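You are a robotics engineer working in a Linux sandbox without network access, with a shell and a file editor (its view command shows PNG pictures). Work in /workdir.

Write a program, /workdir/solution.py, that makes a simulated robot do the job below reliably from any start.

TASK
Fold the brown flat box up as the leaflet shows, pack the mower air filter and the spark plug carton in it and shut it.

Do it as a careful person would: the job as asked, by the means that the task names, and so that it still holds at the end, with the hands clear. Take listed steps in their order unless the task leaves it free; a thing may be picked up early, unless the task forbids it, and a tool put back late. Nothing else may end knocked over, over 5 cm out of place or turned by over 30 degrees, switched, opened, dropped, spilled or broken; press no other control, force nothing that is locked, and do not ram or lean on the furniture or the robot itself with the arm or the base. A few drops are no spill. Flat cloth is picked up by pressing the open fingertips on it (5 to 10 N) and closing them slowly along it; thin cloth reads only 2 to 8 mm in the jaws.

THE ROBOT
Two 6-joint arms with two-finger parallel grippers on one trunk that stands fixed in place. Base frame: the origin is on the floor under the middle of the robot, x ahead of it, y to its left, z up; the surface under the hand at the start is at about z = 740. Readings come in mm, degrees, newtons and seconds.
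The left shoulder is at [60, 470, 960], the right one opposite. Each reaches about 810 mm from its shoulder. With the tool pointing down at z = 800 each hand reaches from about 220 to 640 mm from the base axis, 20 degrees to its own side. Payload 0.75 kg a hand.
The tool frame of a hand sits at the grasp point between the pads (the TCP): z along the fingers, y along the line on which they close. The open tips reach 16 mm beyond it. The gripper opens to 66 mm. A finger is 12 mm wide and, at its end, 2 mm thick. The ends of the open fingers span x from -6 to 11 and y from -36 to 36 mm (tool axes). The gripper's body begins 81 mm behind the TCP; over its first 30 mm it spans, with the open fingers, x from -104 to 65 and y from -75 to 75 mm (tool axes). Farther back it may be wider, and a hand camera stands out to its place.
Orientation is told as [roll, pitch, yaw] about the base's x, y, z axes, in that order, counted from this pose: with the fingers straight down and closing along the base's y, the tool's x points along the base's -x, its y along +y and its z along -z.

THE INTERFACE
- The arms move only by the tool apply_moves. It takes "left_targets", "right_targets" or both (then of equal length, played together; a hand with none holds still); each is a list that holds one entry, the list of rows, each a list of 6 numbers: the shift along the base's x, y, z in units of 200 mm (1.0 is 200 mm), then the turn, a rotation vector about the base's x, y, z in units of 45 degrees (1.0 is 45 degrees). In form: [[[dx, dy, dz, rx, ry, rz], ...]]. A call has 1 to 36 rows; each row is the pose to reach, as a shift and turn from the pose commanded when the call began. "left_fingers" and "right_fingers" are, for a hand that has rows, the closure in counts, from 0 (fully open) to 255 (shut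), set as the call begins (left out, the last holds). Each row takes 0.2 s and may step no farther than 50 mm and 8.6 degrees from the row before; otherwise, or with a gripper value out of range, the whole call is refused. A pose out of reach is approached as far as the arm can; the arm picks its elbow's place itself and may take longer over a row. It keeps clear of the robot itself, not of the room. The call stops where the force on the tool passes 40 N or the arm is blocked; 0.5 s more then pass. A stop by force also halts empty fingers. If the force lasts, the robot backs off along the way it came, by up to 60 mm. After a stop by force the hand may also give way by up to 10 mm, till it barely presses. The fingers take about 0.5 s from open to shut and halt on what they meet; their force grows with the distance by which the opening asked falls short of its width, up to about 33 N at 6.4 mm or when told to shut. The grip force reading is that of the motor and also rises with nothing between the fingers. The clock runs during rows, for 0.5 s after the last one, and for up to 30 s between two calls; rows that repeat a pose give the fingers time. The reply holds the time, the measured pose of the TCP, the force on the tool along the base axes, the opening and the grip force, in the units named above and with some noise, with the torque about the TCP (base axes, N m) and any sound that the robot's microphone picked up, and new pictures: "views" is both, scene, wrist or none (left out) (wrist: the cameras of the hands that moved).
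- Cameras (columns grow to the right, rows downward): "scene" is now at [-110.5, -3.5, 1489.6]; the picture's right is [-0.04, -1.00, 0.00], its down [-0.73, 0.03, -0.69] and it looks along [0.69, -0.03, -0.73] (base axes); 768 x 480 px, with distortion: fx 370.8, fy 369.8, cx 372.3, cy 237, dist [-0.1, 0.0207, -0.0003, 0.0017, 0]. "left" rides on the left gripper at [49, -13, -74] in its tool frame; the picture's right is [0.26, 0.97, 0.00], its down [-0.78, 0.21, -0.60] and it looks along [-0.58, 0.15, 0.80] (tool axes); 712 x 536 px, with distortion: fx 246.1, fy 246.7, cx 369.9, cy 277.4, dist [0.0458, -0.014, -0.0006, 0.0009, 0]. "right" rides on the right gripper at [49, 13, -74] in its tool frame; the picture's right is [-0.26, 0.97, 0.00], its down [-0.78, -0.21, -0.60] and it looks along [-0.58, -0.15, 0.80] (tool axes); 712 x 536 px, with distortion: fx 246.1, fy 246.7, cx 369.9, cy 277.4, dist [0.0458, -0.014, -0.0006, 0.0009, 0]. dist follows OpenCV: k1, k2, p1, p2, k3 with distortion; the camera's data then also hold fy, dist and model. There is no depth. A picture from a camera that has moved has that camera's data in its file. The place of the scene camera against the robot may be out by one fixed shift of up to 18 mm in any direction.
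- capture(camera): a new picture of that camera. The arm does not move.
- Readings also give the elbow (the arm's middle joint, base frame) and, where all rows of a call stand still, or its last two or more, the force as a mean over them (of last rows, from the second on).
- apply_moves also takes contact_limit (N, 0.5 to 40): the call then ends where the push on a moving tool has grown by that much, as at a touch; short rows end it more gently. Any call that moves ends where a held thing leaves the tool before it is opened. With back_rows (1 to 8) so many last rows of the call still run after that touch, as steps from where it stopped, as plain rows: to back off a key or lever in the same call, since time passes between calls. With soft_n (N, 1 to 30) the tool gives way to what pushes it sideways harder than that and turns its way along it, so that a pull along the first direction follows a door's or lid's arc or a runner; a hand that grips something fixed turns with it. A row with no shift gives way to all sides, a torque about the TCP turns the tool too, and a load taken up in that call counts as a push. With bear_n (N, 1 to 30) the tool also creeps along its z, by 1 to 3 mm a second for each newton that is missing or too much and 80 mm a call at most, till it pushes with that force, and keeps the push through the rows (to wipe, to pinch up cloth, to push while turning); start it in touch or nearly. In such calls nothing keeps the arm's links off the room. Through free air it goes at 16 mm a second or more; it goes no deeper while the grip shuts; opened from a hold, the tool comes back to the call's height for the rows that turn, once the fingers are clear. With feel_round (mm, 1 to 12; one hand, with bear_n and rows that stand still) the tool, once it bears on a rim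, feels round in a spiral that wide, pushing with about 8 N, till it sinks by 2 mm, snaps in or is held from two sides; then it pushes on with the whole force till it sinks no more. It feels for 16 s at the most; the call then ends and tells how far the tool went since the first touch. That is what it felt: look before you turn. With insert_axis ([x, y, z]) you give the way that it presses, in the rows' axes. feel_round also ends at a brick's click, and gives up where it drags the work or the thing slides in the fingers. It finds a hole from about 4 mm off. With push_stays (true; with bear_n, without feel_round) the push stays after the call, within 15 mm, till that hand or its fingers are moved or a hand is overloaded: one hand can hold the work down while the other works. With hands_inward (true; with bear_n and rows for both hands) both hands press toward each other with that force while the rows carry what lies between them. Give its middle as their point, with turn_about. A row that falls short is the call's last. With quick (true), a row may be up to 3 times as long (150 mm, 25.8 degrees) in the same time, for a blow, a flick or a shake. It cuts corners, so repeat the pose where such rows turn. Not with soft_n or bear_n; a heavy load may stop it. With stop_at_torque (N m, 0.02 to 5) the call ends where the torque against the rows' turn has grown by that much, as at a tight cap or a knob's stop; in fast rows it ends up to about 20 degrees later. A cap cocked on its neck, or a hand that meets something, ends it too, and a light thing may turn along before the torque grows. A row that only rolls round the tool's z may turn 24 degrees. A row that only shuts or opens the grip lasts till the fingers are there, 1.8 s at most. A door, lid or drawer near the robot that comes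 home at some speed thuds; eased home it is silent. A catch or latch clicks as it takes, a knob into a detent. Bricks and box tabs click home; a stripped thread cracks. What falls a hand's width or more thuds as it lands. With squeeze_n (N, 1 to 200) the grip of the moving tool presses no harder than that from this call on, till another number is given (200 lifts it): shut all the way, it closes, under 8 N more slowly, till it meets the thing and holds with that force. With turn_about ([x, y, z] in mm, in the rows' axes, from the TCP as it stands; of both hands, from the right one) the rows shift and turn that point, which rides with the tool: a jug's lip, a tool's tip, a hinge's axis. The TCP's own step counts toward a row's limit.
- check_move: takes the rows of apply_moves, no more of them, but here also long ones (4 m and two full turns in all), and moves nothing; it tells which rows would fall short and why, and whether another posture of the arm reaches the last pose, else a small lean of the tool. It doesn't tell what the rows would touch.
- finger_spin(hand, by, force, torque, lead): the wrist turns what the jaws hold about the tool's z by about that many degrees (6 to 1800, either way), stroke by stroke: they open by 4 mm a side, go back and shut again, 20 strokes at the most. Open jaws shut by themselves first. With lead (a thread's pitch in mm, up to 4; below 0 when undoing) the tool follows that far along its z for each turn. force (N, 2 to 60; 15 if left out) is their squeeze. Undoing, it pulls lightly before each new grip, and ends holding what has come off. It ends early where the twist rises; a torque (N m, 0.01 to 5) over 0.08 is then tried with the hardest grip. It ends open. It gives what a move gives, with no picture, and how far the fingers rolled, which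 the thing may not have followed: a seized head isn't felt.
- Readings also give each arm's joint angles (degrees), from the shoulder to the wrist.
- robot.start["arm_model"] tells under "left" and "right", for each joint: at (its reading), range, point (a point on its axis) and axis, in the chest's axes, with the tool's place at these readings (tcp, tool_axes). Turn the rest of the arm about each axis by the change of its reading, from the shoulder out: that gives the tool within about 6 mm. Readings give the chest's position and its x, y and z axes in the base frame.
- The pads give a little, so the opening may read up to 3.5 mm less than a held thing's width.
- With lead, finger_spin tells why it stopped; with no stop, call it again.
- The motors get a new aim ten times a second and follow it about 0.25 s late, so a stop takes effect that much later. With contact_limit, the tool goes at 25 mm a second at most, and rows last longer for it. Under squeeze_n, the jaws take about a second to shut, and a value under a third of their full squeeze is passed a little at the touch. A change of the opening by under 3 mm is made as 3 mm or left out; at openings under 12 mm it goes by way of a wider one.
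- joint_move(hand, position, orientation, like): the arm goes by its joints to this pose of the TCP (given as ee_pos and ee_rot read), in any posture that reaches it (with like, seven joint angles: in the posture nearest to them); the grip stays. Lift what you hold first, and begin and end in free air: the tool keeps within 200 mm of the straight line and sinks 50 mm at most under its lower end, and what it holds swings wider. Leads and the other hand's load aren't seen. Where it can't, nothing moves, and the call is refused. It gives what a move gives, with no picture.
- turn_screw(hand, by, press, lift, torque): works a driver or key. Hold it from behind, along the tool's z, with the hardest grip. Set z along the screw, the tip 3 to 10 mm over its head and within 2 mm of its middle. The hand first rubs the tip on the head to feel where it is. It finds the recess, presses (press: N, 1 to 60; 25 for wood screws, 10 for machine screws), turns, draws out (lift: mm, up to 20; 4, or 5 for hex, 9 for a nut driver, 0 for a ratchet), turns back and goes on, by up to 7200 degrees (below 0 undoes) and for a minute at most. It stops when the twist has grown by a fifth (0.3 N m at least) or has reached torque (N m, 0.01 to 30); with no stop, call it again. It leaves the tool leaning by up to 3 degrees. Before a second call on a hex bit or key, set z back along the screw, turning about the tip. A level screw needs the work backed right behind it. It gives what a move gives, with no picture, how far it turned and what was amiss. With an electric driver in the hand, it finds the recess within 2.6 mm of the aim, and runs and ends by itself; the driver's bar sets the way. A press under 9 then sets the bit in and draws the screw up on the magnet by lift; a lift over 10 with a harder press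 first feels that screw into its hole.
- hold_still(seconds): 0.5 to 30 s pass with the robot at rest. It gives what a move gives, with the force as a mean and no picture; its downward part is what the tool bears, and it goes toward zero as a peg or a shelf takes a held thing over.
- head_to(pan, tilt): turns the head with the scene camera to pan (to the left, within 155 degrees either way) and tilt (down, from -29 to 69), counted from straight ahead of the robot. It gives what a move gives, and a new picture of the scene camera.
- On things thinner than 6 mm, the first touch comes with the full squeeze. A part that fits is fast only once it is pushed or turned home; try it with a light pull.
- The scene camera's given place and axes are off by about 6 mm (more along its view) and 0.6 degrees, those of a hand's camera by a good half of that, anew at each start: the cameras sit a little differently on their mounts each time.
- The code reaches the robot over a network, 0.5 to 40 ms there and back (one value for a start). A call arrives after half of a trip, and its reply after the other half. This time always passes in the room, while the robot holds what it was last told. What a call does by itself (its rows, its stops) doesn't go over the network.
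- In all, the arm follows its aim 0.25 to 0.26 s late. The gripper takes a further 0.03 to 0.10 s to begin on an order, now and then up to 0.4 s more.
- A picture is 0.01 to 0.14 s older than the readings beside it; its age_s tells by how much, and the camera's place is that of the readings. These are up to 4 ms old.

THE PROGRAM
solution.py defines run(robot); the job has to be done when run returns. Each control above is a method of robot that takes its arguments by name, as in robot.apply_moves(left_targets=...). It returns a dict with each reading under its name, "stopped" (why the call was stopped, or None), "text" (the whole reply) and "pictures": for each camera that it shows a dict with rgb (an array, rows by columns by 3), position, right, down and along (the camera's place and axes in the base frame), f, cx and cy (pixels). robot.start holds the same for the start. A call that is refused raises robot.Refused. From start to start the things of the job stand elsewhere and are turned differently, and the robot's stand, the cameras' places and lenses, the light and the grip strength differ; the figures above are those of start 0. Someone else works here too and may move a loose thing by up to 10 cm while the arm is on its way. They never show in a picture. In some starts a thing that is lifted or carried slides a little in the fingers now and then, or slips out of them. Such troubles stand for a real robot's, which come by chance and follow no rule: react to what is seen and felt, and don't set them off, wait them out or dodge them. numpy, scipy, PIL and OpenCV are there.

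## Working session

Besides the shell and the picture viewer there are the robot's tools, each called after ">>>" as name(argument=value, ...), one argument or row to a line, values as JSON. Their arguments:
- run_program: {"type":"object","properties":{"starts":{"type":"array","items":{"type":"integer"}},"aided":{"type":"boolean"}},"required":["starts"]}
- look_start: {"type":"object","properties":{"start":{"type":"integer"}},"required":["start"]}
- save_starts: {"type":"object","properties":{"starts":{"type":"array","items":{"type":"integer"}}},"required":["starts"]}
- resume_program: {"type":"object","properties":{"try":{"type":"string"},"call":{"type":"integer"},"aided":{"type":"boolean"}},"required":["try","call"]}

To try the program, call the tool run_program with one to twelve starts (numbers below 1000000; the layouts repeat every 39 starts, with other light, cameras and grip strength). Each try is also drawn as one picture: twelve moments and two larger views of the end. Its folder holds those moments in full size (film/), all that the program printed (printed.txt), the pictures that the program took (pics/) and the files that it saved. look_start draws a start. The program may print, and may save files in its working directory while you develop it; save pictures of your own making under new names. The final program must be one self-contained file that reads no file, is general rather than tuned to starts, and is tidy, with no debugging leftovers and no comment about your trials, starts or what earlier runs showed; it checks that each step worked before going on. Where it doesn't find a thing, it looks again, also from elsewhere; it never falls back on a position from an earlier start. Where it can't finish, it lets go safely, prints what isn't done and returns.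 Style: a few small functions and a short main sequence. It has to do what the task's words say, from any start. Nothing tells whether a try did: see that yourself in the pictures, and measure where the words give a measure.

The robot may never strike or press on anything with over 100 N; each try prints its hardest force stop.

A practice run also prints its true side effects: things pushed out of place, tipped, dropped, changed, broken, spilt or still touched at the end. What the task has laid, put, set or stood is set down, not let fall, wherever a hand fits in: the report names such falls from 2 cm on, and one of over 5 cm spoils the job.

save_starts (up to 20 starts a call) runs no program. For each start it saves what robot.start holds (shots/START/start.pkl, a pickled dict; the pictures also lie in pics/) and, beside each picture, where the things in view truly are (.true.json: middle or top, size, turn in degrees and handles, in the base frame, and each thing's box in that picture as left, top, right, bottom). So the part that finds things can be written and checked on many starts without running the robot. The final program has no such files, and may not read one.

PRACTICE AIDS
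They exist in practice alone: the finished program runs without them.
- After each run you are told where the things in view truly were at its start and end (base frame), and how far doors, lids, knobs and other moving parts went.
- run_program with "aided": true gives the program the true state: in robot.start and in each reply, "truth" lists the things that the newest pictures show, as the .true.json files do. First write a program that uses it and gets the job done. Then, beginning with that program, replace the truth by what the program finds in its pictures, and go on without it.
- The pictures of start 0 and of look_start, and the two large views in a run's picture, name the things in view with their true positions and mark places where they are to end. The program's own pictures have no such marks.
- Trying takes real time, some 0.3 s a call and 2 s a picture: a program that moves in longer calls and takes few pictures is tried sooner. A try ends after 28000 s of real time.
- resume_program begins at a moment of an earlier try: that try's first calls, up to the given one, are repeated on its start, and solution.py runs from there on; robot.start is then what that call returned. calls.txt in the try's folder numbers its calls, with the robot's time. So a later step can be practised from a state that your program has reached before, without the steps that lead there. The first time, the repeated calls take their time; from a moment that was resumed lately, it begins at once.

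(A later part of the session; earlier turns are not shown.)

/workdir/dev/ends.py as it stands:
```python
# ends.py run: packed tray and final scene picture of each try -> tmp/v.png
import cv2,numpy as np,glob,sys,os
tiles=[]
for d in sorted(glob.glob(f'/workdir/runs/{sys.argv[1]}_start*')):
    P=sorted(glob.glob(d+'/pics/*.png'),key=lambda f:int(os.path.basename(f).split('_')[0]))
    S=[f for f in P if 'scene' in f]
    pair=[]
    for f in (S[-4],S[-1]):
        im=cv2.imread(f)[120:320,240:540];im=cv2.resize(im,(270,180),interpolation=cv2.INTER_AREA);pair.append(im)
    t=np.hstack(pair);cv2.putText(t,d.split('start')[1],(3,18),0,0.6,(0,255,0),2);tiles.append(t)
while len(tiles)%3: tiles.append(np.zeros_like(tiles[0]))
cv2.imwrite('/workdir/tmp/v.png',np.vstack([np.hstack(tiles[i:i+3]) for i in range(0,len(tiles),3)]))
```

>>> run_program(
  starts=[276,278,279,282,285,288,291,293,296,300,305,310],
)

```text
start 276: the program ran to its end; ended at 1678 s after 844 calls; force stops 0; side effects: none; picture: runs/080_start276/film.png
truly, at the start (base frame, mm): brown flat box middle [431.0, 70.0, 741.0], turned 29.0 degrees; mower air filter middle [643.0, -135.0, 750.0], turned -83.0 degrees; brown flat box inside top [430.0, 72.0, 743.0], turned 29.0 degrees; spark plug carton middle [343.0, -189.0, 751.0], turned -89.0 degrees; brown flat box left back ear middle [278.0, 106.0, 741.0], turned to 0.0 degrees (shut 90.0, open 0.0); brown flat box left side middle [329.0, 14.0, 741.0], turned to 0.0 degrees (shut 90.0, open 0.0); brown flat box left front ear middle [382.0, -80.0, 741.0], turned to -0.0 degrees (shut 90.0, open 0.0); brown flat box back wall middle [379.0, 163.0, 741.0], turned to -0.0 degrees (shut 90.0, open 0.0); brown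 flat box left lid wing middle [236.0, 203.0, 741.0], turned to 0.0 degrees (shut 90.0, open 0.0); brown flat box lid middle [330.0, 251.0, 741.0], turned to -0.0 degrees (shut 90.0, open 0.0); brown flat box wall top middle [496.0, -47.0, 741.0], turned to -0.0 degrees (shut 90.0, open 0.0); brown flat box front wall middle [483.0, -23.0, 741.0], turned to -0.0 degrees (shut 90.0, open 0.0); brown flat box inner wall middle [509.0, -71.0, 741.0], turned to -0.0 degrees (shut 90.0, open 0.0); brown flat box right back ear middle [481.0, 219.0, 741.0], turned to 0.0 degrees (shut 90.0, open 0.0); brown flat box right side middle [532.0, 127.0, 741.0], turned to 0.0 degrees (shut 90.0, open 0.0); brown flat box lid flap middle [283.0, 336.0, 741.0], turned to 0.0 degrees (shut 90.0, open 0.0)
truly, at the end (base frame, mm): brown flat box middle [359.0, 35.0, 741.0], turned -1.0 degrees; mower air filter middle [380.0, 42.0, 753.0], turned -91.0 degrees; brown flat box inside top [359.0, 37.0, 743.0], turned -1.0 degrees; spark plug carton middle [320.0, 42.0, 754.0], turned -91.0 degrees; brown flat box back wall middle [361.0, 118.0, 766.0], turned to 87.5 degrees (shut 90.0, open 0.0); brown flat box right back ear middle [425.0, 112.0, 766.0], turned to 89.5 degrees (shut 90.0, open 0.0); brown flat box wall top middle [357.0, -43.0, 791.0], turned to 90.4 degrees (shut 90.0, open 0.0); brown flat box lid middle [359.0, 42.0, 788.0], turned to 94.0 degrees (shut 90.0, open 0.0); brown flat box front wall middle [357.0, -46.0, 766.0], turned to 89.4 degrees (shut 90.0, open 0.0); brown flat box left lid wing middle [274.0, 42.0, 770.0], turned to 93.9 degrees (shut 90.0, open 0.0); brown flat box inner wall middle [357.0, -39.0, 766.0], turned to 88.8 degrees (shut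 90.0, open 0.0); brown flat box lid flap middle [358.0, -35.0, 766.0], turned to 85.7 degrees (shut 90.0, open 0.0); brown flat box right front ear middle [419.0, -44.0, 766.0], turned to 89.6 degrees (shut 90.0, open 0.0); brown flat box left side middle [268.0, 37.0, 766.0], turned to 89.6 degrees (shut 90.0, open 0.0)
truly, parts that move: brown flat box left back ear turns from 90 (shut) to 0 (open) degrees: 0 at the start, -24.2 to 154.7 on the way, 90 at the end; brown flat box left side turns from 90 (shut) to 0 (open) degrees: 0 at the start, 0 to 144.9 on the way, 89.6 at the end; brown flat box left front ear turns from 90 (shut) to 0 (open) degrees: -0 at the start, -24.2 to 146.4 on the way, 89.6 at the end; brown flat box back wall turns from 90 (shut) to 0 (open) degrees: -0 at the start, -1.4 to 90.5 on the way, 87.5 at the end; brown flat box left lid wing turns from 90 (shut) to 0 (open) degrees: 0 at the start, 0 to 159.1 on the way, 93.9 at the end; brown flat box lid turns from 90 (shut) to 0 (open) degrees: -0 at the start, -0.7 to 94 on the way, 94 at the end; brown flat box wall top turns from 90 (shut) to 0 (open) degrees: -0 at the start, -0.1 to 98.5 on the way, 90.4 at the end; brown flat box front wall turns from 90 (shut) to 0 (open) degrees: -0 at the start, -1.8 to 92.1 on the way, 89.4 at the end
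The box is folded, packed and shut.

start 278: the program ran to its end; ended at 1544 s after 756 calls; force stops 0; side effects: none; picture: runs/080_start278/film.png
truly, at the start (base frame, mm): brown flat box middle [342.0, 196.0, 741.0], turned 29.0 degrees; mower air filter middle [410.0, -107.0, 750.0], turned -73.0 degrees; brown flat box inside top [342.0, 197.0, 743.0], turned 29.0 degrees; spark plug carton middle [297.0, -127.0, 751.0], turned -179.0 degrees; brown flat box right back ear middle [393.0, 344.0, 741.0], turned to 0.0 degrees (shut 90.0, open 0.0); brown flat box right side middle [444.0, 252.0, 741.0], turned to 0.0 degrees (shut 90.0, open 0.0); brown flat box left front ear middle [293.0, 45.0, 741.0], turned to -0.0 degrees (shut 90.0, open 0.0); brown flat box inner wall middle [421.0, 54.0, 741.0], turned to 0.0 degrees (shut 90.0, open 0.0); brown flat box right lid wing middle [333.0, 431.0, 741.0], turned to 0.0 degrees (shut 90.0, open 0.0); brown flat box wall top middle [407.0, 78.0, 741.0], turned to -0.0 degrees (shut 90.0, open 0.0); brown flat box back wall middle [291.0, 289.0, 741.0], turned to -0.0 degrees (shut 90.0, open 0.0); brown flat box front wall middle [394.0, 103.0, 741.0], turned to -0.0 degrees (shut 90.0, open 0.0); brown flat box lid middle [242.0, 377.0, 741.0], turned to 0.0 degrees (shut 90.0, open 0.0); brown flat box right front ear middle [496.0, 158.0, 741.0], turned to -0.0 degrees (shut 90.0, open 0.0); brown flat box left side middle [241.0, 139.0, 741.0], turned to 0.0 degrees (shut 90.0, open 0.0); brown flat box lid flap middle [196.0, 462.0, 741.0], turned to -0.0 degrees (shut 90.0, open 0.0)
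truly, at the end (base frame, mm): brown flat box middle [370.0, 35.0, 741.0], turned -2.0 degrees; mower air filter middle [392.0, 38.0, 753.0], turned -92.0 degrees; brown flat box inside top [370.0, 37.0, 743.0], turned -2.0 degrees; brown flat box back wall middle [372.0, 118.0, 766.0], turned to 87.6 degrees (shut 90.0, open 0.0); brown flat box right back ear middle [436.0, 111.0, 766.0], turned to 89.5 degrees (shut 90.0, open 0.0); brown flat box wall top middle [367.0, -43.0, 790.0], turned to 90.6 degrees (shut 90.0, open 0.0); brown flat box lid middle [370.0, 42.0, 787.0], turned to 94.7 degrees (shut 90.0, open 0.0); brown flat box front wall middle [367.0, -47.0, 766.0], turned to 89.4 degrees (shut 90.0, open 0.0); brown flat box left lid wing middle [284.0, 43.0, 768.0], turned to 92.8 degrees (shut 90.0, open 0.0); brown flat box inner wall middle [367.0, -40.0, 766.0], turned to 88.6 degrees (shut 90.0, open 0.0); brown flat box right front ear middle [429.0, -45.0, 766.0], turned to 89.6 degrees (shut 90.0, open 0.0); brown flat box left side middle [278.0, 38.0, 766.0], turned to 89.6 degrees (shut 90.0, open 0.0); brown flat box lid flap middle [367.0, -35.0, 764.0], turned to 85.0 degrees (shut 90.0, open 0.0)
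truly, parts that move: brown flat box right back ear turns from 90 (shut) to 0 (open) degrees: 0 at the start, -13.4 to 149.5 on the way, 89.5 at the end; brown flat box right side turns from 90 (shut) to 0 (open) degrees: 0 at the start, 0 to 141 on the way, 90.8 at the end; brown flat box left front ear turns from 90 (shut) to 0 (open) degrees: -0 at the start, -17.2 to 146.3 on the way, 89.6 at the end; brown flat box inner wall turns from 90 (shut) to 0 (open) degrees: 0 at the start, 0 to 106.7 on the way, 88.6 at the end; brown flat box right lid wing turns from 90 (shut) to 0 (open) degrees: 0 at the start, 0 to 153.7 on the way, 89.8 at the end; brown flat box wall top turns from 90 (shut) to 0 (open) degrees: -0 at the start, -0.1 to 97.5 on the way, 90.6 at the end; brown flat box back wall turns from 90 (shut) to 0 (open) degrees: -0 at the start, -0.8 to 90.5 on the way, 87.6 at the end; brown flat box front wall turns from 90 (shut) to 0 (open) degrees: -0 at the start, -1.5 to 92.1 on the way, 89.4 at the end
The box is folded, packed and shut.

start 279: the program ran to its end; ended at 1681 s after 850 calls; force stops 0; side effects: none; picture: runs/080_start279/film.png
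truly, at the start (base frame, mm): brown flat box middle [339.0, 129.0, 741.0], turned 35.0 degrees; mower air filter middle [542.0, -98.0, 750.0], turned -34.0 degrees; brown flat box inside top [338.0, 130.0, 743.0], turned 35.0 degrees; spark plug carton middle [369.0, -225.0, 751.0], turned 145.0 degrees; brown flat box left side middle [244.0, 62.0, 741.0], turned to 0.0 degrees (shut 90.0, open 0.0); brown flat box left front ear middle [306.0, -26.0, 741.0], turned to -0.0 degrees (shut 90.0, open 0.0); brown flat box left back ear middle [183.0, 148.0, 741.0], turned to 0.0 degrees (shut 90.0, open 0.0); brown flat box front wall middle [400.0, 42.0, 741.0], turned to -0.0 degrees (shut 90.0, open 0.0); brown flat box back wall middle [277.0, 216.0, 741.0], turned to -0.0 degrees (shut 90.0, open 0.0); brown flat box wall top middle [416.0, 19.0, 741.0], turned to -0.0 degrees (shut 90.0, open 0.0); brown flat box inner wall middle [432.0, -3.0, 741.0], turned to -0.0 degrees (shut 90.0, open 0.0); brown flat box right side middle [433.0, 196.0, 741.0], turned to 0.0 degrees (shut 90.0, open 0.0); brown flat box right front ear middle [495.0, 108.0, 741.0], turned to -0.0 degrees (shut 90.0, open 0.0); brown flat box right back ear middle [372.0, 282.0, 741.0], turned to 0.0 degrees (shut 90.0, open 0.0); brown flat box left lid wing middle [131.0, 239.0, 741.0], turned to 0.0 degrees (shut 90.0, open 0.0); brown flat box lid middle [219.0, 298.0, 741.0], turned to -0.0 degrees (shut 90.0, open 0.0)
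truly, at the end (base frame, mm): brown flat box middle [366.0, 28.0, 741.0], turned 1.0 degrees; mower air filter middle [388.0, 36.0, 753.0], turned -89.0 degrees; brown flat box inside top [365.0, 30.0, 743.0], turned 1.0 degrees; brown flat box back wall middle [364.0, 111.0, 766.0], turned to 87.8 degrees (shut 90.0, open 0.0); brown flat box right back ear middle [427.0, 108.0, 766.0], turned to 89.5 degrees (shut 90.0, open 0.0); brown flat box wall top middle [367.0, -50.0, 791.0], turned to 87.1 degrees (shut 90.0, open 0.0); leaflet middle [663.0, 208.0, 873.0], turned -92.0 degrees; brown flat box front wall middle [367.0, -53.0, 766.0], turned to 89.4 degrees (shut 90.0, open 0.0); brown flat box lid middle [365.0, 35.0, 787.0], turned to 94.7 degrees (shut 90.0, open 0.0); brown flat box inner wall middle [367.0, -46.0, 767.0], turned to 92.0 degrees (shut 90.0, open 0.0); brown flat box right front ear middle [429.0, -49.0, 766.0], turned to 89.6 degrees (shut 90.0, open 0.0); brown flat box left lid wing middle [280.0, 31.0, 768.0], turned to 93.9 degrees (shut 90.0, open 0.0); brown flat box left side middle [274.0, 26.0, 766.0], turned to 89.6 degrees (shut 90.0, open 0.0); brown flat box right side middle [457.0, 30.0, 766.0], turned to 90.9 degrees (shut 90.0, open 0.0)
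truly, parts that move: brown flat box left side turns from 90 (shut) to 0 (open) degrees: 0 at the start, 0 to 142.8 on the way, 89.6 at the end; brown flat box left front ear turns from 90 (shut) to 0 (open) degrees: -0 at the start, -18.4 to 147.6 on the way, 89.9 at the end; brown flat box left back ear turns from 90 (shut) to 0 (open) degrees: 0 at the start, -18.4 to 156 on the way, 90.1 at the end; brown flat box front wall turns from 90 (shut) to 0 (open) degrees: -0 at the start, -2 to 92.8 on the way, 89.4 at the end; brown flat box back wall turns from 90 (shut) to 0 (open) degrees: -0 at the start, -1.4 to 90.5 on the way, 87.8 at the end; brown flat box wall top turns from 90 (shut) to 0 (open) degrees: -0 at the start, -0.1 to 98.5 on the way, 87.1 at the end; brown flat box inner wall turns from 90 (shut) to 0 (open) degrees: -0 at the start, -0 to 108.4 on the way, 92 at the end; brown flat box right side turns from 90 (shut) to 0 (open) degrees: 0 at the start, 0 to 139.7 on the way, 90.9 at the end
The box is folded, packed and shut.

start 282: the program ran to its end; ended at 1606 s after 811 calls; force stops 0; side effects: none; picture: runs/080_start282/film.png
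truly, at the start (base frame, mm): brown flat box middle [319.0, 85.0, 741.0], turned 27.0 degrees; mower air filter middle [553.0, -159.0, 750.0], turned -129.0 degrees; brown flat box inside top [318.0, 87.0, 743.0], turned 27.0 degrees; spark plug carton middle [384.0, -216.0, 751.0], turned 173.0 degrees; brown flat box right side middle [422.0, 138.0, 741.0], turned to 0.0 degrees (shut 90.0, open 0.0); brown flat box back wall middle [271.0, 180.0, 741.0], turned to -0.0 degrees (shut 90.0, open 0.0); brown flat box inner wall middle [391.0, -59.0, 741.0], turned to -0.0 degrees (shut 90.0, open 0.0); brown flat box front wall middle [366.0, -10.0, 741.0], turned to -0.0 degrees (shut 90.0, open 0.0); brown flat box right back ear middle [375.0, 232.0, 741.0], turned to 0.0 degrees (shut 90.0, open 0.0); brown flat box left side middle [215.0, 33.0, 741.0], turned to 0.0 degrees (shut 90.0, open 0.0); brown flat box wall top middle [379.0, -35.0, 741.0], turned to -0.0 degrees (shut 90.0, open 0.0); brown flat box right front ear middle [470.0, 41.0, 741.0], turned to -0.0 degrees (shut 90.0, open 0.0); brown flat box left front ear middle [263.0, -63.0, 741.0], turned to -0.0 degrees (shut 90.0, open 0.0); brown flat box left back ear middle [167.0, 128.0, 741.0], turned to 0.0 degrees (shut 90.0, open 0.0); brown flat box lid middle [225.0, 271.0, 741.0], turned to 0.0 degrees (shut 90.0, open 0.0); brown flat box right lid wing middle [319.0, 321.0, 741.0], turned to 0.0 degrees (shut 90.0, open 0.0)
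truly, at the end (base frame, mm): brown flat box middle [367.0, 37.0, 741.0], turned -1.0 degrees; mower air filter middle [387.0, 39.0, 753.0], turned -91.0 degrees; brown flat box inside top [367.0, 38.0, 743.0], turned -1.0 degrees; spark plug carton middle [330.0, 36.0, 754.0], turned 89.0 degrees; brown flat box back wall middle [368.0, 119.0, 766.0], turned to 87.8 degrees (shut 90.0, open 0.0); brown flat box right back ear middle [432.0, 114.0, 766.0], turned to 89.8 degrees (shut 90.0, open 0.0); brown flat box wall top middle [365.0, -42.0, 790.0], turned to 91.0 degrees (shut 90.0, open 0.0); brown flat box lid middle [367.0, 43.0, 787.0], turned to 94.7 degrees (shut 90.0, open 0.0); brown flat box front wall middle [365.0, -45.0, 766.0], turned to 89.4 degrees (shut 90.0, open 0.0); brown flat box inner wall middle [365.0, -38.0, 766.0], turned to 88.2 degrees (shut 90.0, open 0.0); brown flat box left lid wing middle [281.0, 43.0, 768.0], turned to 93.3 degrees (shut 90.0, open 0.0); brown flat box right front ear middle [427.0, -43.0, 766.0], turned to 89.6 degrees (shut 90.0, open 0.0); brown flat box left side middle [275.0, 38.0, 766.0], turned to 89.6 degrees (shut 90.0, open 0.0)
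truly, parts that move: brown flat box right side turns from 90 (shut) to 0 (open) degrees: 0 at the start, 0 to 138.7 on the way, 89.6 at the end; brown flat box back wall turns from 90 (shut) to 0 (open) degrees: -0 at the start, -1.2 to 90.5 on the way, 87.8 at the end; brown flat box inner wall turns from 90 (shut) to 0 (open) degrees: -0 at the start, -0 to 108.1 on the way, 88.2 at the end; brown flat box front wall turns from 90 (shut) to 0 (open) degrees: -0 at the start, -2 to 92.5 on the way, 89.4 at the end; brown flat box right back ear turns from 90 (shut) to 0 (open) degrees: 0 at the start, -8.5 to 149.3 on the way, 89.8 at the end; brown flat box left side turns from 90 (shut) to 0 (open) degrees: 0 at the start, 0 to 144.5 on the way, 89.6 at the end; brown flat box wall top turns from 90 (shut) to 0 (open) degrees: -0 at the start, -0.1 to 98.1 on the way, 91 at the end; brown flat box right front ear turns from 90 (shut) to 0 (open) degrees: -0 at the start, -8.5 to 145.8 on the way, 89.6 at the end
The box is folded, packed and shut.

start 285: the program ran to its end; ended at 1574 s after 794 calls; force stops 0; side effects: none; picture: runs/080_start285/film.png
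truly, at the start (base frame, mm): brown flat box middle [361.0, 162.0, 741.0], turned 6.0 degrees; mower air filter middle [579.0, -130.0, 750.0], turned 106.0 degrees; brown flat box inside top [361.0, 163.0, 743.0], turned 6.0 degrees; spark plug carton middle [475.0, -115.0, 751.0], turned -133.0 degrees; brown flat box left side middle [246.0, 151.0, 741.0], turned to 0.0 degrees (shut 90.0, open 0.0); brown flat box back wall middle [351.0, 268.0, 741.0], turned to -0.0 degrees (shut 90.0, open 0.0); brown flat box left back ear middle [236.0, 256.0, 741.0], turned to 0.0 degrees (shut 90.0, open 0.0); brown flat box front wall middle [372.0, 56.0, 741.0], turned to -0.0 degrees (shut 90.0, open 0.0); brown flat box left front ear middle [256.0, 44.0, 741.0], turned to -0.0 degrees (shut 90.0, open 0.0); brown flat box wall top middle [374.0, 28.0, 741.0], turned to -0.0 degrees (shut 90.0, open 0.0); brown flat box right side middle [477.0, 173.0, 741.0], turned to 0.0 degrees (shut 90.0, open 0.0); brown flat box inner wall middle [377.0, 1.0, 741.0], turned to -0.0 degrees (shut 90.0, open 0.0); brown flat box right back ear middle [467.0, 278.0, 741.0], turned to 0.0 degrees (shut 90.0, open 0.0); brown flat box lid middle [341.0, 368.0, 741.0], turned to 0.0 degrees (shut 90.0, open 0.0); brown flat box left lid wing middle [236.0, 361.0, 741.0], turned to 0.0 degrees (shut 90.0, open 0.0); brown flat box right front ear middle [487.0, 66.0, 741.0], turned to -0.0 degrees (shut 90.0, open 0.0)
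truly, at the end (base frame, mm): brown flat box middle [365.0, 39.0, 741.0], turned -2.0 degrees; mower air filter middle [386.0, 42.0, 753.0], turned 88.0 degrees; brown flat box inside top [365.0, 41.0, 743.0], turned -2.0 degrees; spark plug carton middle [326.0, 46.0, 754.0], turned -92.0 degrees; brown flat box back wall middle [368.0, 121.0, 766.0], turned to 87.6 degrees (shut 90.0, open 0.0); brown flat box right back ear middle [432.0, 115.0, 766.0], turned to 89.5 degrees (shut 90.0, open 0.0); brown flat box lid middle [366.0, 46.0, 788.0], turned to 94.5 degrees (shut 90.0, open 0.0); brown flat box wall top middle [363.0, -40.0, 791.0], turned to 89.5 degrees (shut 90.0, open 0.0); brown flat box front wall middle [363.0, -43.0, 766.0], turned to 89.4 degrees (shut 90.0, open 0.0); brown flat box left lid wing middle [280.0, 46.0, 769.0], turned to 94.2 degrees (shut 90.0, open 0.0); brown flat box inner wall middle [363.0, -36.0, 766.0], turned to 89.6 degrees (shut 90.0, open 0.0); brown flat box left side middle [274.0, 42.0, 766.0], turned to 89.6 degrees (shut 90.0, open 0.0); brown flat box right front ear middle [425.0, -42.0, 766.0], turned to 89.6 degrees (shut 90.0, open 0.0); brown flat box lid flap middle [363.0, -31.0, 765.0], turned to 85.2 degrees (shut 90.0, open 0.0)
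truly, parts that move: brown flat box left side turns from 90 (shut) to 0 (open) degrees: 0 at the start, 0 to 142.7 on the way, 89.6 at the end; brown flat box back wall turns from 90 (shut) to 0 (open) degrees: -0 at the start, -1.6 to 90.5 on the way, 87.6 at the end; brown flat box left back ear turns from 90 (shut) to 0 (open) degrees: 0 at the start, -18.1 to 154.1 on the way, 90.1 at the end; brown flat box front wall turns from 90 (shut) to 0 (open) degrees: -0 at the start, -2 to 92.5 on the way, 89.4 at the end; brown flat box left front ear turns from 90 (shut) to 0 (open) degrees: -0 at the start, -18.1 to 146.2 on the way, 89.6 at the end; brown flat box wall top turns from 90 (shut) to 0 (open) degrees: -0 at the start, -0.1 to 97.2 on the way, 89.5 at the end; brown flat box right side turns from 90 (shut) to 0 (open) degrees: 0 at the start, 0 to 140.6 on the way, 90.3 at the end; brown flat box inner wall turns from 90 (shut) to 0 (open) degrees: -0 at the start, -0 to 109.1 on the way, 89.6 at the end
The box is folded, packed and shut.

start 288: the program ran to its end; ended at 1887 s after 973 calls; force stops 0; side effects: none; picture: runs/080_start288/film.png
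truly, at the start (base frame, mm): brown flat box middle [408.0, 246.0, 741.0], turned 16.0 degrees; mower air filter middle [333.0, -150.0, 750.0], turned 124.0 degrees; brown flat box inside top [408.0, 248.0, 743.0], turned 16.0 degrees; spark plug carton middle [310.0, -24.0, 751.0], turned -10.0 degrees; brown flat box right back ear middle [490.0, 380.0, 741.0], turned to 0.0 degrees (shut 90.0, open 0.0); brown flat box back wall middle [379.0, 348.0, 741.0], turned to -0.0 degrees (shut 90.0, open 0.0); brown flat box right lid wing middle [451.0, 478.0, 741.0], turned to 0.0 degrees (shut 90.0, open 0.0); brown flat box lid middle [351.0, 445.0, 741.0], turned to 0.0 degrees (shut 90.0, open 0.0); brown flat box left front ear middle [326.0, 111.0, 741.0], turned to -0.0 degrees (shut 90.0, open 0.0); brown flat box right side middle [520.0, 278.0, 741.0], turned to 0.0 degrees (shut 90.0, open 0.0); brown flat box inner wall middle [453.0, 91.0, 741.0], turned to 0.0 degrees (shut 90.0, open 0.0); brown flat box wall top middle [445.0, 117.0, 741.0], turned to -0.0 degrees (shut 90.0, open 0.0); brown flat box left back ear middle [267.0, 315.0, 741.0], turned to 0.0 degrees (shut 90.0, open 0.0); brown flat box front wall middle [438.0, 144.0, 741.0], turned to -0.0 degrees (shut 90.0, open 0.0); brown flat box left lid wing middle [248.0, 419.0, 741.0], turned to 0.0 degrees (shut 90.0, open 0.0); brown flat box left side middle [296.0, 214.0, 741.0], turned to 0.0 degrees (shut 90.0, open 0.0)
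truly, at the end (base frame, mm): brown flat box middle [363.0, 31.0, 741.0], turned -2.0 degrees; mower air filter middle [386.0, 39.0, 753.0], turned 88.0 degrees; brown flat box inside top [363.0, 33.0, 743.0], turned -2.0 degrees; brown flat box back wall middle [366.0, 114.0, 766.0], turned to 87.6 degrees (shut 90.0, open 0.0); brown flat box right back ear middle [430.0, 107.0, 766.0], turned to 89.5 degrees (shut 90.0, open 0.0); brown flat box lid middle [363.0, 38.0, 788.0], turned to 94.2 degrees (shut 90.0, open 0.0); brown flat box wall top middle [360.0, -47.0, 791.0], turned to 89.7 degrees (shut 90.0, open 0.0); brown flat box front wall middle [360.0, -50.0, 766.0], turned to 89.4 degrees (shut 90.0, open 0.0); brown flat box left lid wing middle [277.0, 39.0, 769.0], turned to 93.1 degrees (shut 90.0, open 0.0); brown flat box inner wall middle [360.0, -43.0, 766.0], turned to 89.5 degrees (shut 90.0, open 0.0); brown flat box left side middle [271.0, 35.0, 766.0], turned to 89.5 degrees (shut 90.0, open 0.0); brown flat box right front ear middle [422.0, -49.0, 766.0], turned to 89.6 degrees (shut 90.0, open 0.0); leaflet middle [700.0, 192.0, 873.0], turned -108.0 degrees; brown flat box right side middle [455.0, 28.0, 766.0], turned to 90.0 degrees (shut 90.0, open 0.0)
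truly, parts that move: brown flat box right back ear turns from 90 (shut) to 0 (open) degrees: 0 at the start, -8.7 to 150.8 on the way, 89.5 at the end; brown flat box back wall turns from 90 (shut) to 0 (open) degrees: -0 at the start, -1.5 to 90.5 on the way, 87.6 at the end; brown flat box right lid wing turns from 90 (shut) to 0 (open) degrees: 0 at the start, 0 to 150.9 on the way, 89.5 at the end; brown flat box lid turns from 90 (shut) to 0 (open) degrees: 0 at the start, -0.5 to 94.2 on the way, 94.2 at the end; brown flat box left front ear turns from 90 (shut) to 0 (open) degrees: -0 at the start, -21.3 to 146.3 on the way, 89.6 at the end; brown flat box right side turns from 90 (shut) to 0 (open) degrees: 0 at the start, 0 to 138.7 on the way, 90 at the end; brown flat box inner wall turns from 90 (shut) to 0 (open) degrees: 0 at the start, 0 to 107.4 on the way, 89.5 at the end; brown flat box wall top turns from 90 (shut) to 0 (open) degrees: -0 at the start, -0.1 to 96.8 on the way, 89.7 at the end
The box is folded, packed and shut.

start 291: the program ran to its end; ended at 1725 s after 854 calls; force stops 1, the hardest at 40 N; side effects: none; picture: runs/080_start291/film.png
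truly, at the start (base frame, mm): brown flat box middle [360.0, 62.0, 741.0], turned -1.0 degrees; mower air filter middle [563.0, -129.0, 750.0], turned 94.0 degrees; brown flat box inside top [360.0, 63.0, 743.0], turned -1.0 degrees; spark plug carton middle [367.0, -234.0, 751.0], turned 146.0 degrees; brown flat box inner wall middle [357.0, -100.0, 741.0], turned to 0.0 degrees (shut 90.0, open 0.0); brown flat box wall top middle [358.0, -73.0, 741.0], turned to -0.0 degrees (shut 90.0, open 0.0); brown flat box front wall middle [358.0, -45.0, 741.0], turned to -0.0 degrees (shut 90.0, open 0.0); brown flat box right front ear middle [474.0, -48.0, 741.0], turned to -0.0 degrees (shut 90.0, open 0.0); brown flat box left front ear middle [242.0, -44.0, 741.0], turned to -0.0 degrees (shut 90.0, open 0.0); brown flat box left side middle [244.0, 64.0, 741.0], turned to 0.0 degrees (shut 90.0, open 0.0); brown flat box left back ear middle [246.0, 169.0, 741.0], turned to 0.0 degrees (shut 90.0, open 0.0); brown flat box right side middle [476.0, 60.0, 741.0], turned to 0.0 degrees (shut 90.0, open 0.0); brown flat box back wall middle [362.0, 168.0, 741.0], turned to -0.0 degrees (shut 90.0, open 0.0); brown flat box left lid wing middle [258.0, 274.0, 741.0], turned to 0.0 degrees (shut 90.0, open 0.0); brown flat box right back ear middle [478.0, 165.0, 741.0], turned to 0.0 degrees (shut 90.0, open 0.0); brown flat box lid middle [364.0, 269.0, 741.0], turned to 0.0 degrees (shut 90.0, open 0.0)
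truly, at the end (base frame, mm): brown flat box middle [374.0, 35.0, 741.0], turned -1.0 degrees; mower air filter middle [396.0, 46.0, 753.0], turned 89.0 degrees; brown flat box inside top [374.0, 36.0, 743.0], turned -1.0 degrees; spark plug carton middle [335.0, 50.0, 754.0], turned 89.0 degrees; brown flat box back wall middle [375.0, 117.0, 766.0], turned to 87.5 degrees (shut 90.0, open 0.0); brown flat box right back ear middle [439.0, 112.0, 766.0], turned to 89.4 degrees (shut 90.0, open 0.0); brown flat box wall top middle [372.0, -44.0, 790.0], turned to 91.1 degrees (shut 90.0, open 0.0); brown flat box lid middle [374.0, 42.0, 790.0], turned to 93.1 degrees (shut 90.0, open 0.0); brown flat box front wall middle [372.0, -47.0, 766.0], turned to 89.4 degrees (shut 90.0, open 0.0); brown flat box inner wall middle [372.0, -40.0, 766.0], turned to 88.0 degrees (shut 90.0, open 0.0); brown flat box lid flap middle [372.0, -35.0, 769.0], turned to 86.6 degrees (shut 90.0, open 0.0); brown flat box left lid wing middle [288.0, 40.0, 771.0], turned to 95.5 degrees (shut 90.0, open 0.0); brown flat box right front ear middle [435.0, -45.0, 766.0], turned to 89.6 degrees (shut 90.0, open 0.0); brown flat box left side middle [282.0, 36.0, 766.0], turned to 89.6 degrees (shut 90.0, open 0.0)
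truly, parts that move: brown flat box inner wall turns from 90 (shut) to 0 (open) degrees: 0 at the start, 0 to 107.8 on the way, 88 at the end; brown flat box wall top turns from 90 (shut) to 0 (open) degrees: -0 at the start, -0.1 to 99 on the way, 91.1 at the end; brown flat box front wall turns from 90 (shut) to 0 (open) degrees: -0 at the start, -2.8 to 91.9 on the way, 89.4 at the end; brown flat box right front ear turns from 90 (shut) to 0 (open) degrees: -0 at the start, -12.6 to 146.5 on the way, 89.6 at the end; brown flat box left front ear turns from 90 (shut) to 0 (open) degrees: -0 at the start, -16.2 to 146 on the way, 89.6 at the end; brown flat box left side turns from 90 (shut) to 0 (open) degrees: 0 at the start, 0 to 142 on the way, 89.6 at the end; brown flat box left back ear turns from 90 (shut) to 0 (open) degrees: 0 at the start, -16.2 to 156.1 on the way, 90.1 at the end; brown flat box right side turns from 90 (shut) to 0 (open) degrees: 0 at the start, 0 to 140.6 on the way, 90 at the end
The box is folded, packed and shut.

start 293: the program ran to its end; ended at 1673 s after 835 calls; force stops 0; side effects: none; picture: runs/080_start293/film.png
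truly, at the start (base frame, mm): brown flat box middle [346.0, 64.0, 741.0], turned 17.0 degrees; mower air filter middle [467.0, -205.0, 750.0], turned -112.0 degrees; brown flat box inside top [345.0, 66.0, 743.0], turned 17.0 degrees; spark plug carton middle [294.0, -251.0, 751.0], turned -153.0 degrees; brown flat box back wall middle [315.0, 166.0, 741.0], turned to -0.0 degrees (shut 90.0, open 0.0); brown flat box right side middle [457.0, 99.0, 741.0], turned to 0.0 degrees (shut 90.0, open 0.0); brown flat box left side middle [235.0, 30.0, 741.0], turned to 0.0 degrees (shut 90.0, open 0.0); brown flat box right back ear middle [426.0, 200.0, 741.0], turned to 0.0 degrees (shut 90.0, open 0.0); brown flat box left back ear middle [204.0, 131.0, 741.0], turned to 0.0 degrees (shut 90.0, open 0.0); brown flat box front wall middle [377.0, -37.0, 741.0], turned to -0.0 degrees (shut 90.0, open 0.0); brown flat box inner wall middle [394.0, -90.0, 741.0], turned to 0.0 degrees (shut 90.0, open 0.0); brown flat box lid middle [285.0, 263.0, 741.0], turned to 0.0 degrees (shut 90.0, open 0.0); brown flat box wall top middle [385.0, -64.0, 741.0], turned to -0.0 degrees (shut 90.0, open 0.0); brown flat box right front ear middle [488.0, -4.0, 741.0], turned to -0.0 degrees (shut 90.0, open 0.0); brown flat box left front ear middle [267.0, -72.0, 741.0], turned to -0.0 degrees (shut 90.0, open 0.0); brown flat box right lid wing middle [385.0, 297.0, 741.0], turned to 0.0 degrees (shut 90.0, open 0.0)
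truly, at the end (base frame, mm): brown flat box middle [365.0, 39.0, 741.0], turned -2.0 degrees; mower air filter middle [387.0, 46.0, 753.0], turned -91.0 degrees; brown flat box inside top [365.0, 40.0, 743.0], turned -2.0 degrees; brown flat box back wall middle [367.0, 121.0, 766.0], turned to 87.6 degrees (shut 90.0, open 0.0); brown flat box right back ear middle [430.0, 115.0, 766.0], turned to 89.5 degrees (shut 90.0, open 0.0); brown flat box lid middle [365.0, 46.0, 787.0], turned to 94.6 degrees (shut 90.0, open 0.0); brown flat box wall top middle [362.0, -40.0, 791.0], turned to 89.8 degrees (shut 90.0, open 0.0); brown flat box front wall middle [362.0, -43.0, 766.0], turned to 89.4 degrees (shut 90.0, open 0.0); brown flat box left lid wing middle [279.0, 46.0, 769.0], turned to 93.5 degrees (shut 90.0, open 0.0); brown flat box inner wall middle [363.0, -36.0, 766.0], turned to 89.4 degrees (shut 90.0, open 0.0); brown flat box left side middle [273.0, 41.0, 766.0], turned to 89.6 degrees (shut 90.0, open 0.0); brown flat box right front ear middle [424.0, -41.0, 766.0], turned to 89.6 degrees (shut 90.0, open 0.0)
truly, parts that move: brown flat box back wall turns from 90 (shut) to 0 (open) degrees: -0 at the start, -1.6 to 90.5 on the way, 87.6 at the end; brown flat box right side turns from 90 (shut) to 0 (open) degrees: 0 at the start, 0 to 141.3 on the way, 90.6 at the end; brown flat box left side turns from 90 (shut) to 0 (open) degrees: 0 at the start, 0 to 144.3 on the way, 89.6 at the end; brown flat box right back ear turns from 90 (shut) to 0 (open) degrees: 0 at the start, -14 to 152.7 on the way, 89.5 at the end; brown flat box left back ear turns from 90 (shut) to 0 (open) degrees: 0 at the start, -22.5 to 154.7 on the way, 90.1 at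 the end; brown flat box front wall turns from 90 (shut) to 0 (open) degrees: -0 at the start, -1.5 to 92.1 on the way, 89.4 at the end; brown flat box inner wall turns from 90 (shut) to 0 (open) degrees: 0 at the start, 0 to 107.7 on the way, 89.4 at the end; brown flat box lid turns from 90 (shut) to 0 (open) degrees: 0 at the start, -0.5 to 94.6 on the way, 94.6 at the end
The box is folded, packed and shut.

start 296: the program ran to its end; ended at 1852 s after 941 calls; force stops 2, the hardest at 58 N; side effects: none; picture: runs/080_start296/film.png
truly, at the start (base frame, mm): brown flat box middle [391.0, 222.0, 741.0], turned 2.0 degrees; mower air filter middle [448.0, -196.0, 750.0], turned 41.0 degrees; brown flat box inside top [391.0, 223.0, 743.0], turned 2.0 degrees; spark plug carton middle [306.0, -149.0, 751.0], turned -179.0 degrees; brown flat box inner wall middle [396.0, 60.0, 741.0], turned to 0.0 degrees (shut 90.0, open 0.0); brown flat box wall top middle [395.0, 88.0, 741.0], turned to -0.0 degrees (shut 90.0, open 0.0); brown flat box left front ear middle [279.0, 110.0, 741.0], turned to -0.0 degrees (shut 90.0, open 0.0); brown flat box front wall middle [394.0, 115.0, 741.0], turned to -0.0 degrees (shut 90.0, open 0.0); brown flat box left side middle [275.0, 218.0, 741.0], turned to 0.0 degrees (shut 90.0, open 0.0); brown flat box right front ear middle [510.0, 118.0, 741.0], turned to -0.0 degrees (shut 90.0, open 0.0); brown flat box left back ear middle [271.0, 323.0, 741.0], turned to 0.0 degrees (shut 90.0, open 0.0); brown flat box back wall middle [387.0, 328.0, 741.0], turned to -0.0 degrees (shut 90.0, open 0.0); brown flat box right side middle [507.0, 226.0, 741.0], turned to 0.0 degrees (shut 90.0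, open 0.0); brown flat box right back ear middle [503.0, 331.0, 741.0], turned to 0.0 degrees (shut 90.0, open 0.0); brown flat box left lid wing middle [277.0, 428.0, 741.0], turned to 0.0 degrees (shut 90.0, open 0.0); brown flat box lid middle [383.0, 429.0, 741.0], turned to 0.0 degrees (shut 90.0, open 0.0)
truly, at the end (base frame, mm): brown flat box middle [369.0, 35.0, 741.0], turned -1.0 degrees; mower air filter middle [389.0, 41.0, 753.0], turned -92.0 degrees; brown flat box inside top [369.0, 37.0, 743.0], turned -1.0 degrees; brown flat box back wall middle [371.0, 118.0, 766.0], turned to 87.6 degrees (shut 90.0, open 0.0); brown flat box right back ear middle [435.0, 112.0, 766.0], turned to 89.4 degrees (shut 90.0, open 0.0); brown flat box wall top middle [367.0, -44.0, 790.0], turned to 91.7 degrees (shut 90.0, open 0.0); brown flat box lid middle [369.0, 42.0, 787.0], turned to 94.7 degrees (shut 90.0, open 0.0); brown flat box front wall middle [367.0, -47.0, 766.0], turned to 89.4 degrees (shut 90.0, open 0.0); brown flat box inner wall middle [367.0, -40.0, 766.0], turned to 87.5 degrees (shut 90.0, open 0.0); brown flat box right front ear middle [429.0, -45.0, 766.0], turned to 89.6 degrees (shut 90.0, open 0.0); brown flat box left lid wing middle [283.0, 42.0, 769.0], turned to 93.5 degrees (shut 90.0, open 0.0); brown flat box left side middle [277.0, 37.0, 766.0], turned to 89.6 degrees (shut 90.0, open 0.0)
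truly, parts that move: brown flat box inner wall turns from 90 (shut) to 0 (open) degrees: 0 at the start, -0.1 to 107.4 on the way, 87.5 at the end; brown flat box wall top turns from 90 (shut) to 0 (open) degrees: -0 at the start, -0.1 to 98.5 on the way, 91.7 at the end; brown flat box left front ear turns from 90 (shut) to 0 (open) degrees: -0 at the start, -22.6 to 146.1 on the way, 89.6 at the end; brown flat box front wall turns from 90 (shut) to 0 (open) degrees: -0 at the start, -9.2 to 92.4 on the way, 89.4 at the end; brown flat box left side turns from 90 (shut) to 0 (open) degrees: 0 at the start, 0 to 144.2 on the way, 89.6 at the end; brown flat box right front ear turns from 90 (shut) to 0 (open) degrees: -0 at the start, -7.4 to 143.6 on the way, 89.6 at the end; brown flat box left back ear turns from 90 (shut) to 0 (open) degrees: 0 at the start, -22.6 to 154.4 on the way, 90.1 at the end; brown flat box back wall turns from 90 (shut) to 0 (open) degrees: -0 at the start, -1.3 to 90.5 on the way, 87.6 at the end
The box is folded, packed and shut.

start 300: the program ran to its end; ended at 1643 s after 821 calls; force stops 0; side effects: none; picture: runs/080_start300/film.png
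truly, at the start (base frame, mm): brown flat box middle [436.0, 105.0, 741.0], turned 3.0 degrees; mower air filter middle [484.0, -247.0, 750.0], turned -113.0 degrees; brown flat box inside top [436.0, 107.0, 743.0], turned 3.0 degrees; spark plug carton middle [373.0, -165.0, 751.0], turned 48.0 degrees; brown flat box left side middle [320.0, 98.0, 741.0], turned to 0.0 degrees (shut 90.0, open 0.0); brown flat box inner wall middle [445.0, -56.0, 741.0], turned to 0.0 degrees (shut 90.0, open 0.0); brown flat box left front ear middle [326.0, -9.0, 741.0], turned to -0.0 degrees (shut 90.0, open 0.0); brown flat box front wall middle [442.0, -1.0, 741.0], turned to -0.0 degrees (shut 90.0, open 0.0); brown flat box wall top middle [444.0, -29.0, 741.0], turned to -0.0 degrees (shut 90.0, open 0.0); brown flat box left back ear middle [314.0, 204.0, 741.0], turned to 0.0 degrees (shut 90.0, open 0.0); brown flat box back wall middle [430.0, 211.0, 741.0], turned to -0.0 degrees (shut 90.0, open 0.0); brown flat box right side middle [552.0, 112.0, 741.0], turned to 0.0 degrees (shut 90.0, open 0.0); brown flat box right front ear middle [558.0, 4.0, 741.0], turned to -0.0 degrees (shut 90.0, open 0.0); brown flat box left lid wing middle [318.0, 309.0, 741.0], turned to 0.0 degrees (shut 90.0, open 0.0); brown flat box right back ear middle [545.0, 217.0, 741.0], turned to 0.0 degrees (shut 90.0, open 0.0); brown flat box lid middle [424.0, 312.0, 741.0], turned to 0.0 degrees (shut 90.0, open 0.0)
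truly, at the end (base frame, mm): brown flat box middle [373.0, 39.0, 741.0], turned -2.0 degrees; mower air filter middle [394.0, 45.0, 753.0], turned -92.0 degrees; brown flat box inside top [373.0, 40.0, 743.0], turned -2.0 degrees; brown flat box back wall middle [376.0, 121.0, 766.0], turned to 87.6 degrees (shut 90.0, open 0.0); brown flat box right back ear middle [439.0, 115.0, 765.0], turned to 89.5 degrees (shut 90.0, open 0.0); brown flat box lid middle [374.0, 46.0, 788.0], turned to 94.5 degrees (shut 90.0, open 0.0); brown flat box wall top middle [371.0, -40.0, 791.0], turned to 90.0 degrees (shut 90.0, open 0.0); brown flat box left lid wing middle [288.0, 46.0, 769.0], turned to 94.3 degrees (shut 90.0, open 0.0); brown flat box front wall middle [371.0, -43.0, 766.0], turned to 89.4 degrees (shut 90.0, open 0.0); brown flat box left side middle [282.0, 41.0, 766.0], turned to 89.6 degrees (shut 90.0, open 0.0); brown flat box inner wall middle [371.0, -36.0, 766.0], turned to 89.2 degrees (shut 90.0, open 0.0); brown flat box right front ear middle [433.0, -42.0, 765.0], turned to 89.6 degrees (shut 90.0, open 0.0); brown flat box lid flap middle [371.0, -32.0, 765.0], turned to 85.2 degrees (shut 90.0, open 0.0); brown flat box right side middle [464.0, 36.0, 766.0], turned to 91.4 degrees (shut 90.0, open 0.0)
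truly, parts that move: brown flat box left side turns from 90 (shut) to 0 (open) degrees: 0 at the start, 0 to 143.6 on the way, 89.6 at the end; brown flat box inner wall turns from 90 (shut) to 0 (open) degrees: 0 at the start, 0 to 108.9 on the way, 89.2 at the end; brown flat box left front ear turns from 90 (shut) to 0 (open) degrees: -0 at the start, -20.5 to 148.2 on the way, 89.6 at the end; brown flat box front wall turns from 90 (shut) to 0 (open) degrees: -0 at the start, -1.6 to 92.3 on the way, 89.4 at the end; brown flat box wall top turns from 90 (shut) to 0 (open) degrees: -0 at the start, -0.1 to 98.6 on the way, 90 at the end; brown flat box left back ear turns from 90 (shut) to 0 (open) degrees: 0 at the start, -20.5 to 155.4 on the way, 89.6 at the end; brown flat box back wall turns from 90 (shut) to 0 (open) degrees: -0 at the start, -1 to 90.5 on the way, 87.6 at the end; brown flat box right side turns from 90 (shut) to 0 (open) degrees: 0 at the start, 0 to 138.7 on the way, 91.4 at the end
The box is folded, packed and shut.

start 305: the program ran to its end; ended at 1694 s after 838 calls; force stops 0; side effects: none; picture: runs/080_start305/film.png
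truly, at the start (base frame, mm): brown flat box middle [351.0, -9.0, 741.0], turned 22.0 degrees; mower air filter middle [505.0, -251.0, 750.0], turned -115.0 degrees; brown flat box inside top [350.0, -7.0, 743.0], turned 22.0 degrees; spark plug carton middle [294.0, -255.0, 751.0], turned 153.0 degrees; brown flat box inner wall middle [412.0, -158.0, 741.0], turned to -0.0 degrees (shut 90.0, open 0.0); brown flat box back wall middle [311.0, 90.0, 741.0], turned to -0.0 degrees (shut 90.0, open 0.0); brown flat box left side middle [243.0, -53.0, 741.0], turned to 0.0 degrees (shut 90.0, open 0.0); brown flat box left back ear middle [204.0, 45.0, 741.0], turned to 0.0 degrees (shut 90.0, open 0.0); brown flat box wall top middle [401.0, -133.0, 741.0], turned to -0.0 degrees (shut 90.0, open 0.0); brown flat box left front ear middle [284.0, -152.0, 741.0], turned to -0.0 degrees (shut 90.0, open 0.0); brown flat box front wall middle [391.0, -107.0, 741.0], turned to -0.0 degrees (shut 90.0, open 0.0); brown flat box lid middle [273.0, 183.0, 741.0], turned to -0.0 degrees (shut 90.0, open 0.0); brown flat box right side middle [458.0, 35.0, 741.0], turned to 0.0 degrees (shut 90.0, open 0.0); brown flat box right back ear middle [418.0, 133.0, 741.0], turned to 0.0 degrees (shut 90.0, open 0.0); brown flat box left lid wing middle [173.0, 146.0, 741.0], turned to 0.0 degrees (shut 90.0, open 0.0); brown flat box right front ear middle [499.0, -65.0, 741.0], turned to -0.0 degrees (shut 90.0, open 0.0)
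truly, at the end (base frame, mm): brown flat box middle [368.0, 36.0, 741.0], turned -2.0 degrees; mower air filter middle [390.0, 42.0, 753.0], turned -92.0 degrees; brown flat box inside top [368.0, 38.0, 743.0], turned -2.0 degrees; brown flat box back wall middle [371.0, 119.0, 766.0], turned to 87.6 degrees (shut 90.0, open 0.0); brown flat box right back ear middle [435.0, 112.0, 766.0], turned to 89.4 degrees (shut 90.0, open 0.0); brown flat box wall top middle [365.0, -42.0, 790.0], turned to 93.5 degrees (shut 90.0, open 0.0); brown flat box lid middle [368.0, 43.0, 788.0], turned to 94.5 degrees (shut 90.0, open 0.0); brown flat box front wall middle [365.0, -46.0, 766.0], turned to 89.4 degrees (shut 90.0, open 0.0); brown flat box left lid wing middle [283.0, 44.0, 769.0], turned to 94.2 degrees (shut 90.0, open 0.0); brown flat box inner wall middle [365.0, -38.0, 766.0], turned to 85.6 degrees (shut 90.0, open 0.0); brown flat box right front ear middle [427.0, -45.0, 766.0], turned to 89.6 degrees (shut 90.0, open 0.0); brown flat box left side middle [277.0, 40.0, 766.0], turned to 90.1 degrees (shut 90.0, open 0.0); brown flat box lid flap middle [365.0, -34.0, 765.0], turned to 85.2 degrees (shut 90.0, open 0.0)
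truly, parts that move: brown flat box inner wall turns from 90 (shut) to 0 (open) degrees: -0 at the start, -0 to 106.8 on the way, 85.6 at the end; brown flat box back wall turns from 90 (shut) to 0 (open) degrees: -0 at the start, -1.1 to 90.5 on the way, 87.6 at the end; brown flat box left side turns from 90 (shut) to 0 (open) degrees: 0 at the start, 0 to 142.4 on the way, 90.1 at the end; brown flat box left back ear turns from 90 (shut) to 0 (open) degrees: 0 at the start, -17.2 to 154.7 on the way, 90 at the end; brown flat box wall top turns from 90 (shut) to 0 (open) degrees: -0 at the start, -0.1 to 98.9 on the way, 93.5 at the end; brown flat box left front ear turns from 90 (shut) to 0 (open) degrees: -0 at the start, -17.2 to 147 on the way, 89.6 at the end; brown flat box front wall turns from 90 (shut) to 0 (open) degrees: -0 at the start, -1.7 to 92.4 on the way, 89.4 at the end; brown flat box lid turns from 90 (shut) to 0 (open) degrees: -0 at the start, -0.2 to 94.5 on the way, 94.5 at the end
The box is folded, packed and shut.

start 310: the program ran to its end; ended at 1630 s after 826 calls; force stops 1, the hardest at 48 N; side effects: none; picture: runs/080_start310/film.png
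truly, at the start (base frame, mm): brown flat box middle [445.0, 82.0, 741.0], turned -4.0 degrees; mower air filter middle [323.0, -275.0, 750.0], turned 23.0 degrees; brown flat box inside top [445.0, 84.0, 743.0], turned -4.0 degrees; spark plug carton middle [477.0, -244.0, 751.0], turned 70.0 degrees; brown flat box left side middle [329.0, 89.0, 741.0], turned to 0.0 degrees (shut 90.0, open 0.0); brown flat box left back ear middle [336.0, 195.0, 741.0], turned to 0.0 degrees (shut 90.0, open 0.0); brown flat box left front ear middle [323.0, -18.0, 741.0], turned to -0.0 degrees (shut 90.0, open 0.0); brown flat box back wall middle [452.0, 188.0, 741.0], turned to -0.0 degrees (shut 90.0, open 0.0); brown flat box front wall middle [438.0, -24.0, 741.0], turned to -0.0 degrees (shut 90.0, open 0.0); brown flat box wall top middle [437.0, -52.0, 741.0], turned to -0.0 degrees (shut 90.0, open 0.0); brown flat box left lid wing middle [353.0, 299.0, 741.0], turned to 0.0 degrees (shut 90.0, open 0.0); brown flat box inner wall middle [435.0, -79.0, 741.0], turned to 0.0 degrees (shut 90.0, open 0.0); brown flat box lid middle [458.0, 289.0, 741.0], turned to 0.0 degrees (shut 90.0, open 0.0); brown flat box right side middle [561.0, 75.0, 741.0], turned to 0.0 degrees (shut 90.0, open 0.0); brown flat box right back ear middle [567.0, 180.0, 741.0], turned to 0.0 degrees (shut 90.0, open 0.0); brown flat box right front ear middle [554.0, -33.0, 741.0], turned to -0.0 degrees (shut 90.0, open 0.0)
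truly, at the end (base frame, mm): brown flat box middle [373.0, 36.0, 741.0], turned -3.0 degrees; brown flat box inside top [373.0, 38.0, 743.0], turned -3.0 degrees; spark plug carton middle [333.0, 46.0, 754.0], turned 87.0 degrees; brown flat box back wall middle [377.0, 119.0, 766.0], turned to 87.6 degrees (shut 90.0, open 0.0); brown flat box right back ear middle [440.0, 111.0, 766.0], turned to 89.5 degrees (shut 90.0, open 0.0); brown flat box lid middle [373.0, 43.0, 788.0], turned to 94.5 degrees (shut 90.0, open 0.0); brown flat box wall top middle [369.0, -42.0, 790.0], turned to 94.8 degrees (shut 90.0, open 0.0); brown flat box left lid wing middle [287.0, 45.0, 769.0], turned to 93.2 degrees (shut 90.0, open 0.0); brown flat box front wall middle [369.0, -46.0, 766.0], turned to 89.5 degrees (shut 90.0, open 0.0); brown flat box left side middle [281.0, 41.0, 766.0], turned to 90.3 degrees (shut 90.0, open 0.0); brown flat box inner wall middle [369.0, -38.0, 766.0], turned to 84.3 degrees (shut 90.0, open 0.0); brown flat box right front ear middle [431.0, -45.0, 766.0], turned to 89.6 degrees (shut 90.0, open 0.0); brown flat box lid flap middle [369.0, -34.0, 765.0], turned to 85.2 degrees (shut 90.0, open 0.0); brown flat box right side middle [464.0, 32.0, 766.0], turned to 90.8 degrees (shut 90.0, open 0.0)
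truly, parts that move: brown flat box left side turns from 90 (shut) to 0 (open) degrees: 0 at the start, 0 to 144.2 on the way, 90.3 at the end; brown flat box left back ear turns from 90 (shut) to 0 (open) degrees: 0 at the start, -22 to 153.6 on the way, 90 at the end; brown flat box left front ear turns from 90 (shut) to 0 (open) degrees: -0 at the start, -22.1 to 146.7 on the way, 89.6 at the end; brown flat box back wall turns from 90 (shut) to 0 (open) degrees: -0 at the start, -1.2 to 90.5 on the way, 87.6 at the end; brown flat box front wall turns from 90 (shut) to 0 (open) degrees: -0 at the start, -1.1 to 91 on the way, 89.5 at the end; brown flat box wall top turns from 90 (shut) to 0 (open) degrees: -0 at the start, -0.1 to 98.7 on the way, 94.8 at the end; brown flat box left lid wing turns from 90 (shut) to 0 (open) degrees: 0 at the start, 0 to 157.8 on the way, 93.2 at the end; brown flat box inner wall turns from 90 (shut) to 0 (open) degrees: 0 at the start, 0 to 107 on the way, 84.3 at the end
The box is folded, packed and shut.
```

```bash
cd /workdir; cmp solution.py tmp/solution_079.py && cmp solution.py runs/080_start310/solution.py && echo same; python3 dev/ends.py 080; cat runs/080_*/printed.txt | sort | uniq -c
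```

```text
same
     12 The box is folded, packed and shut.
```

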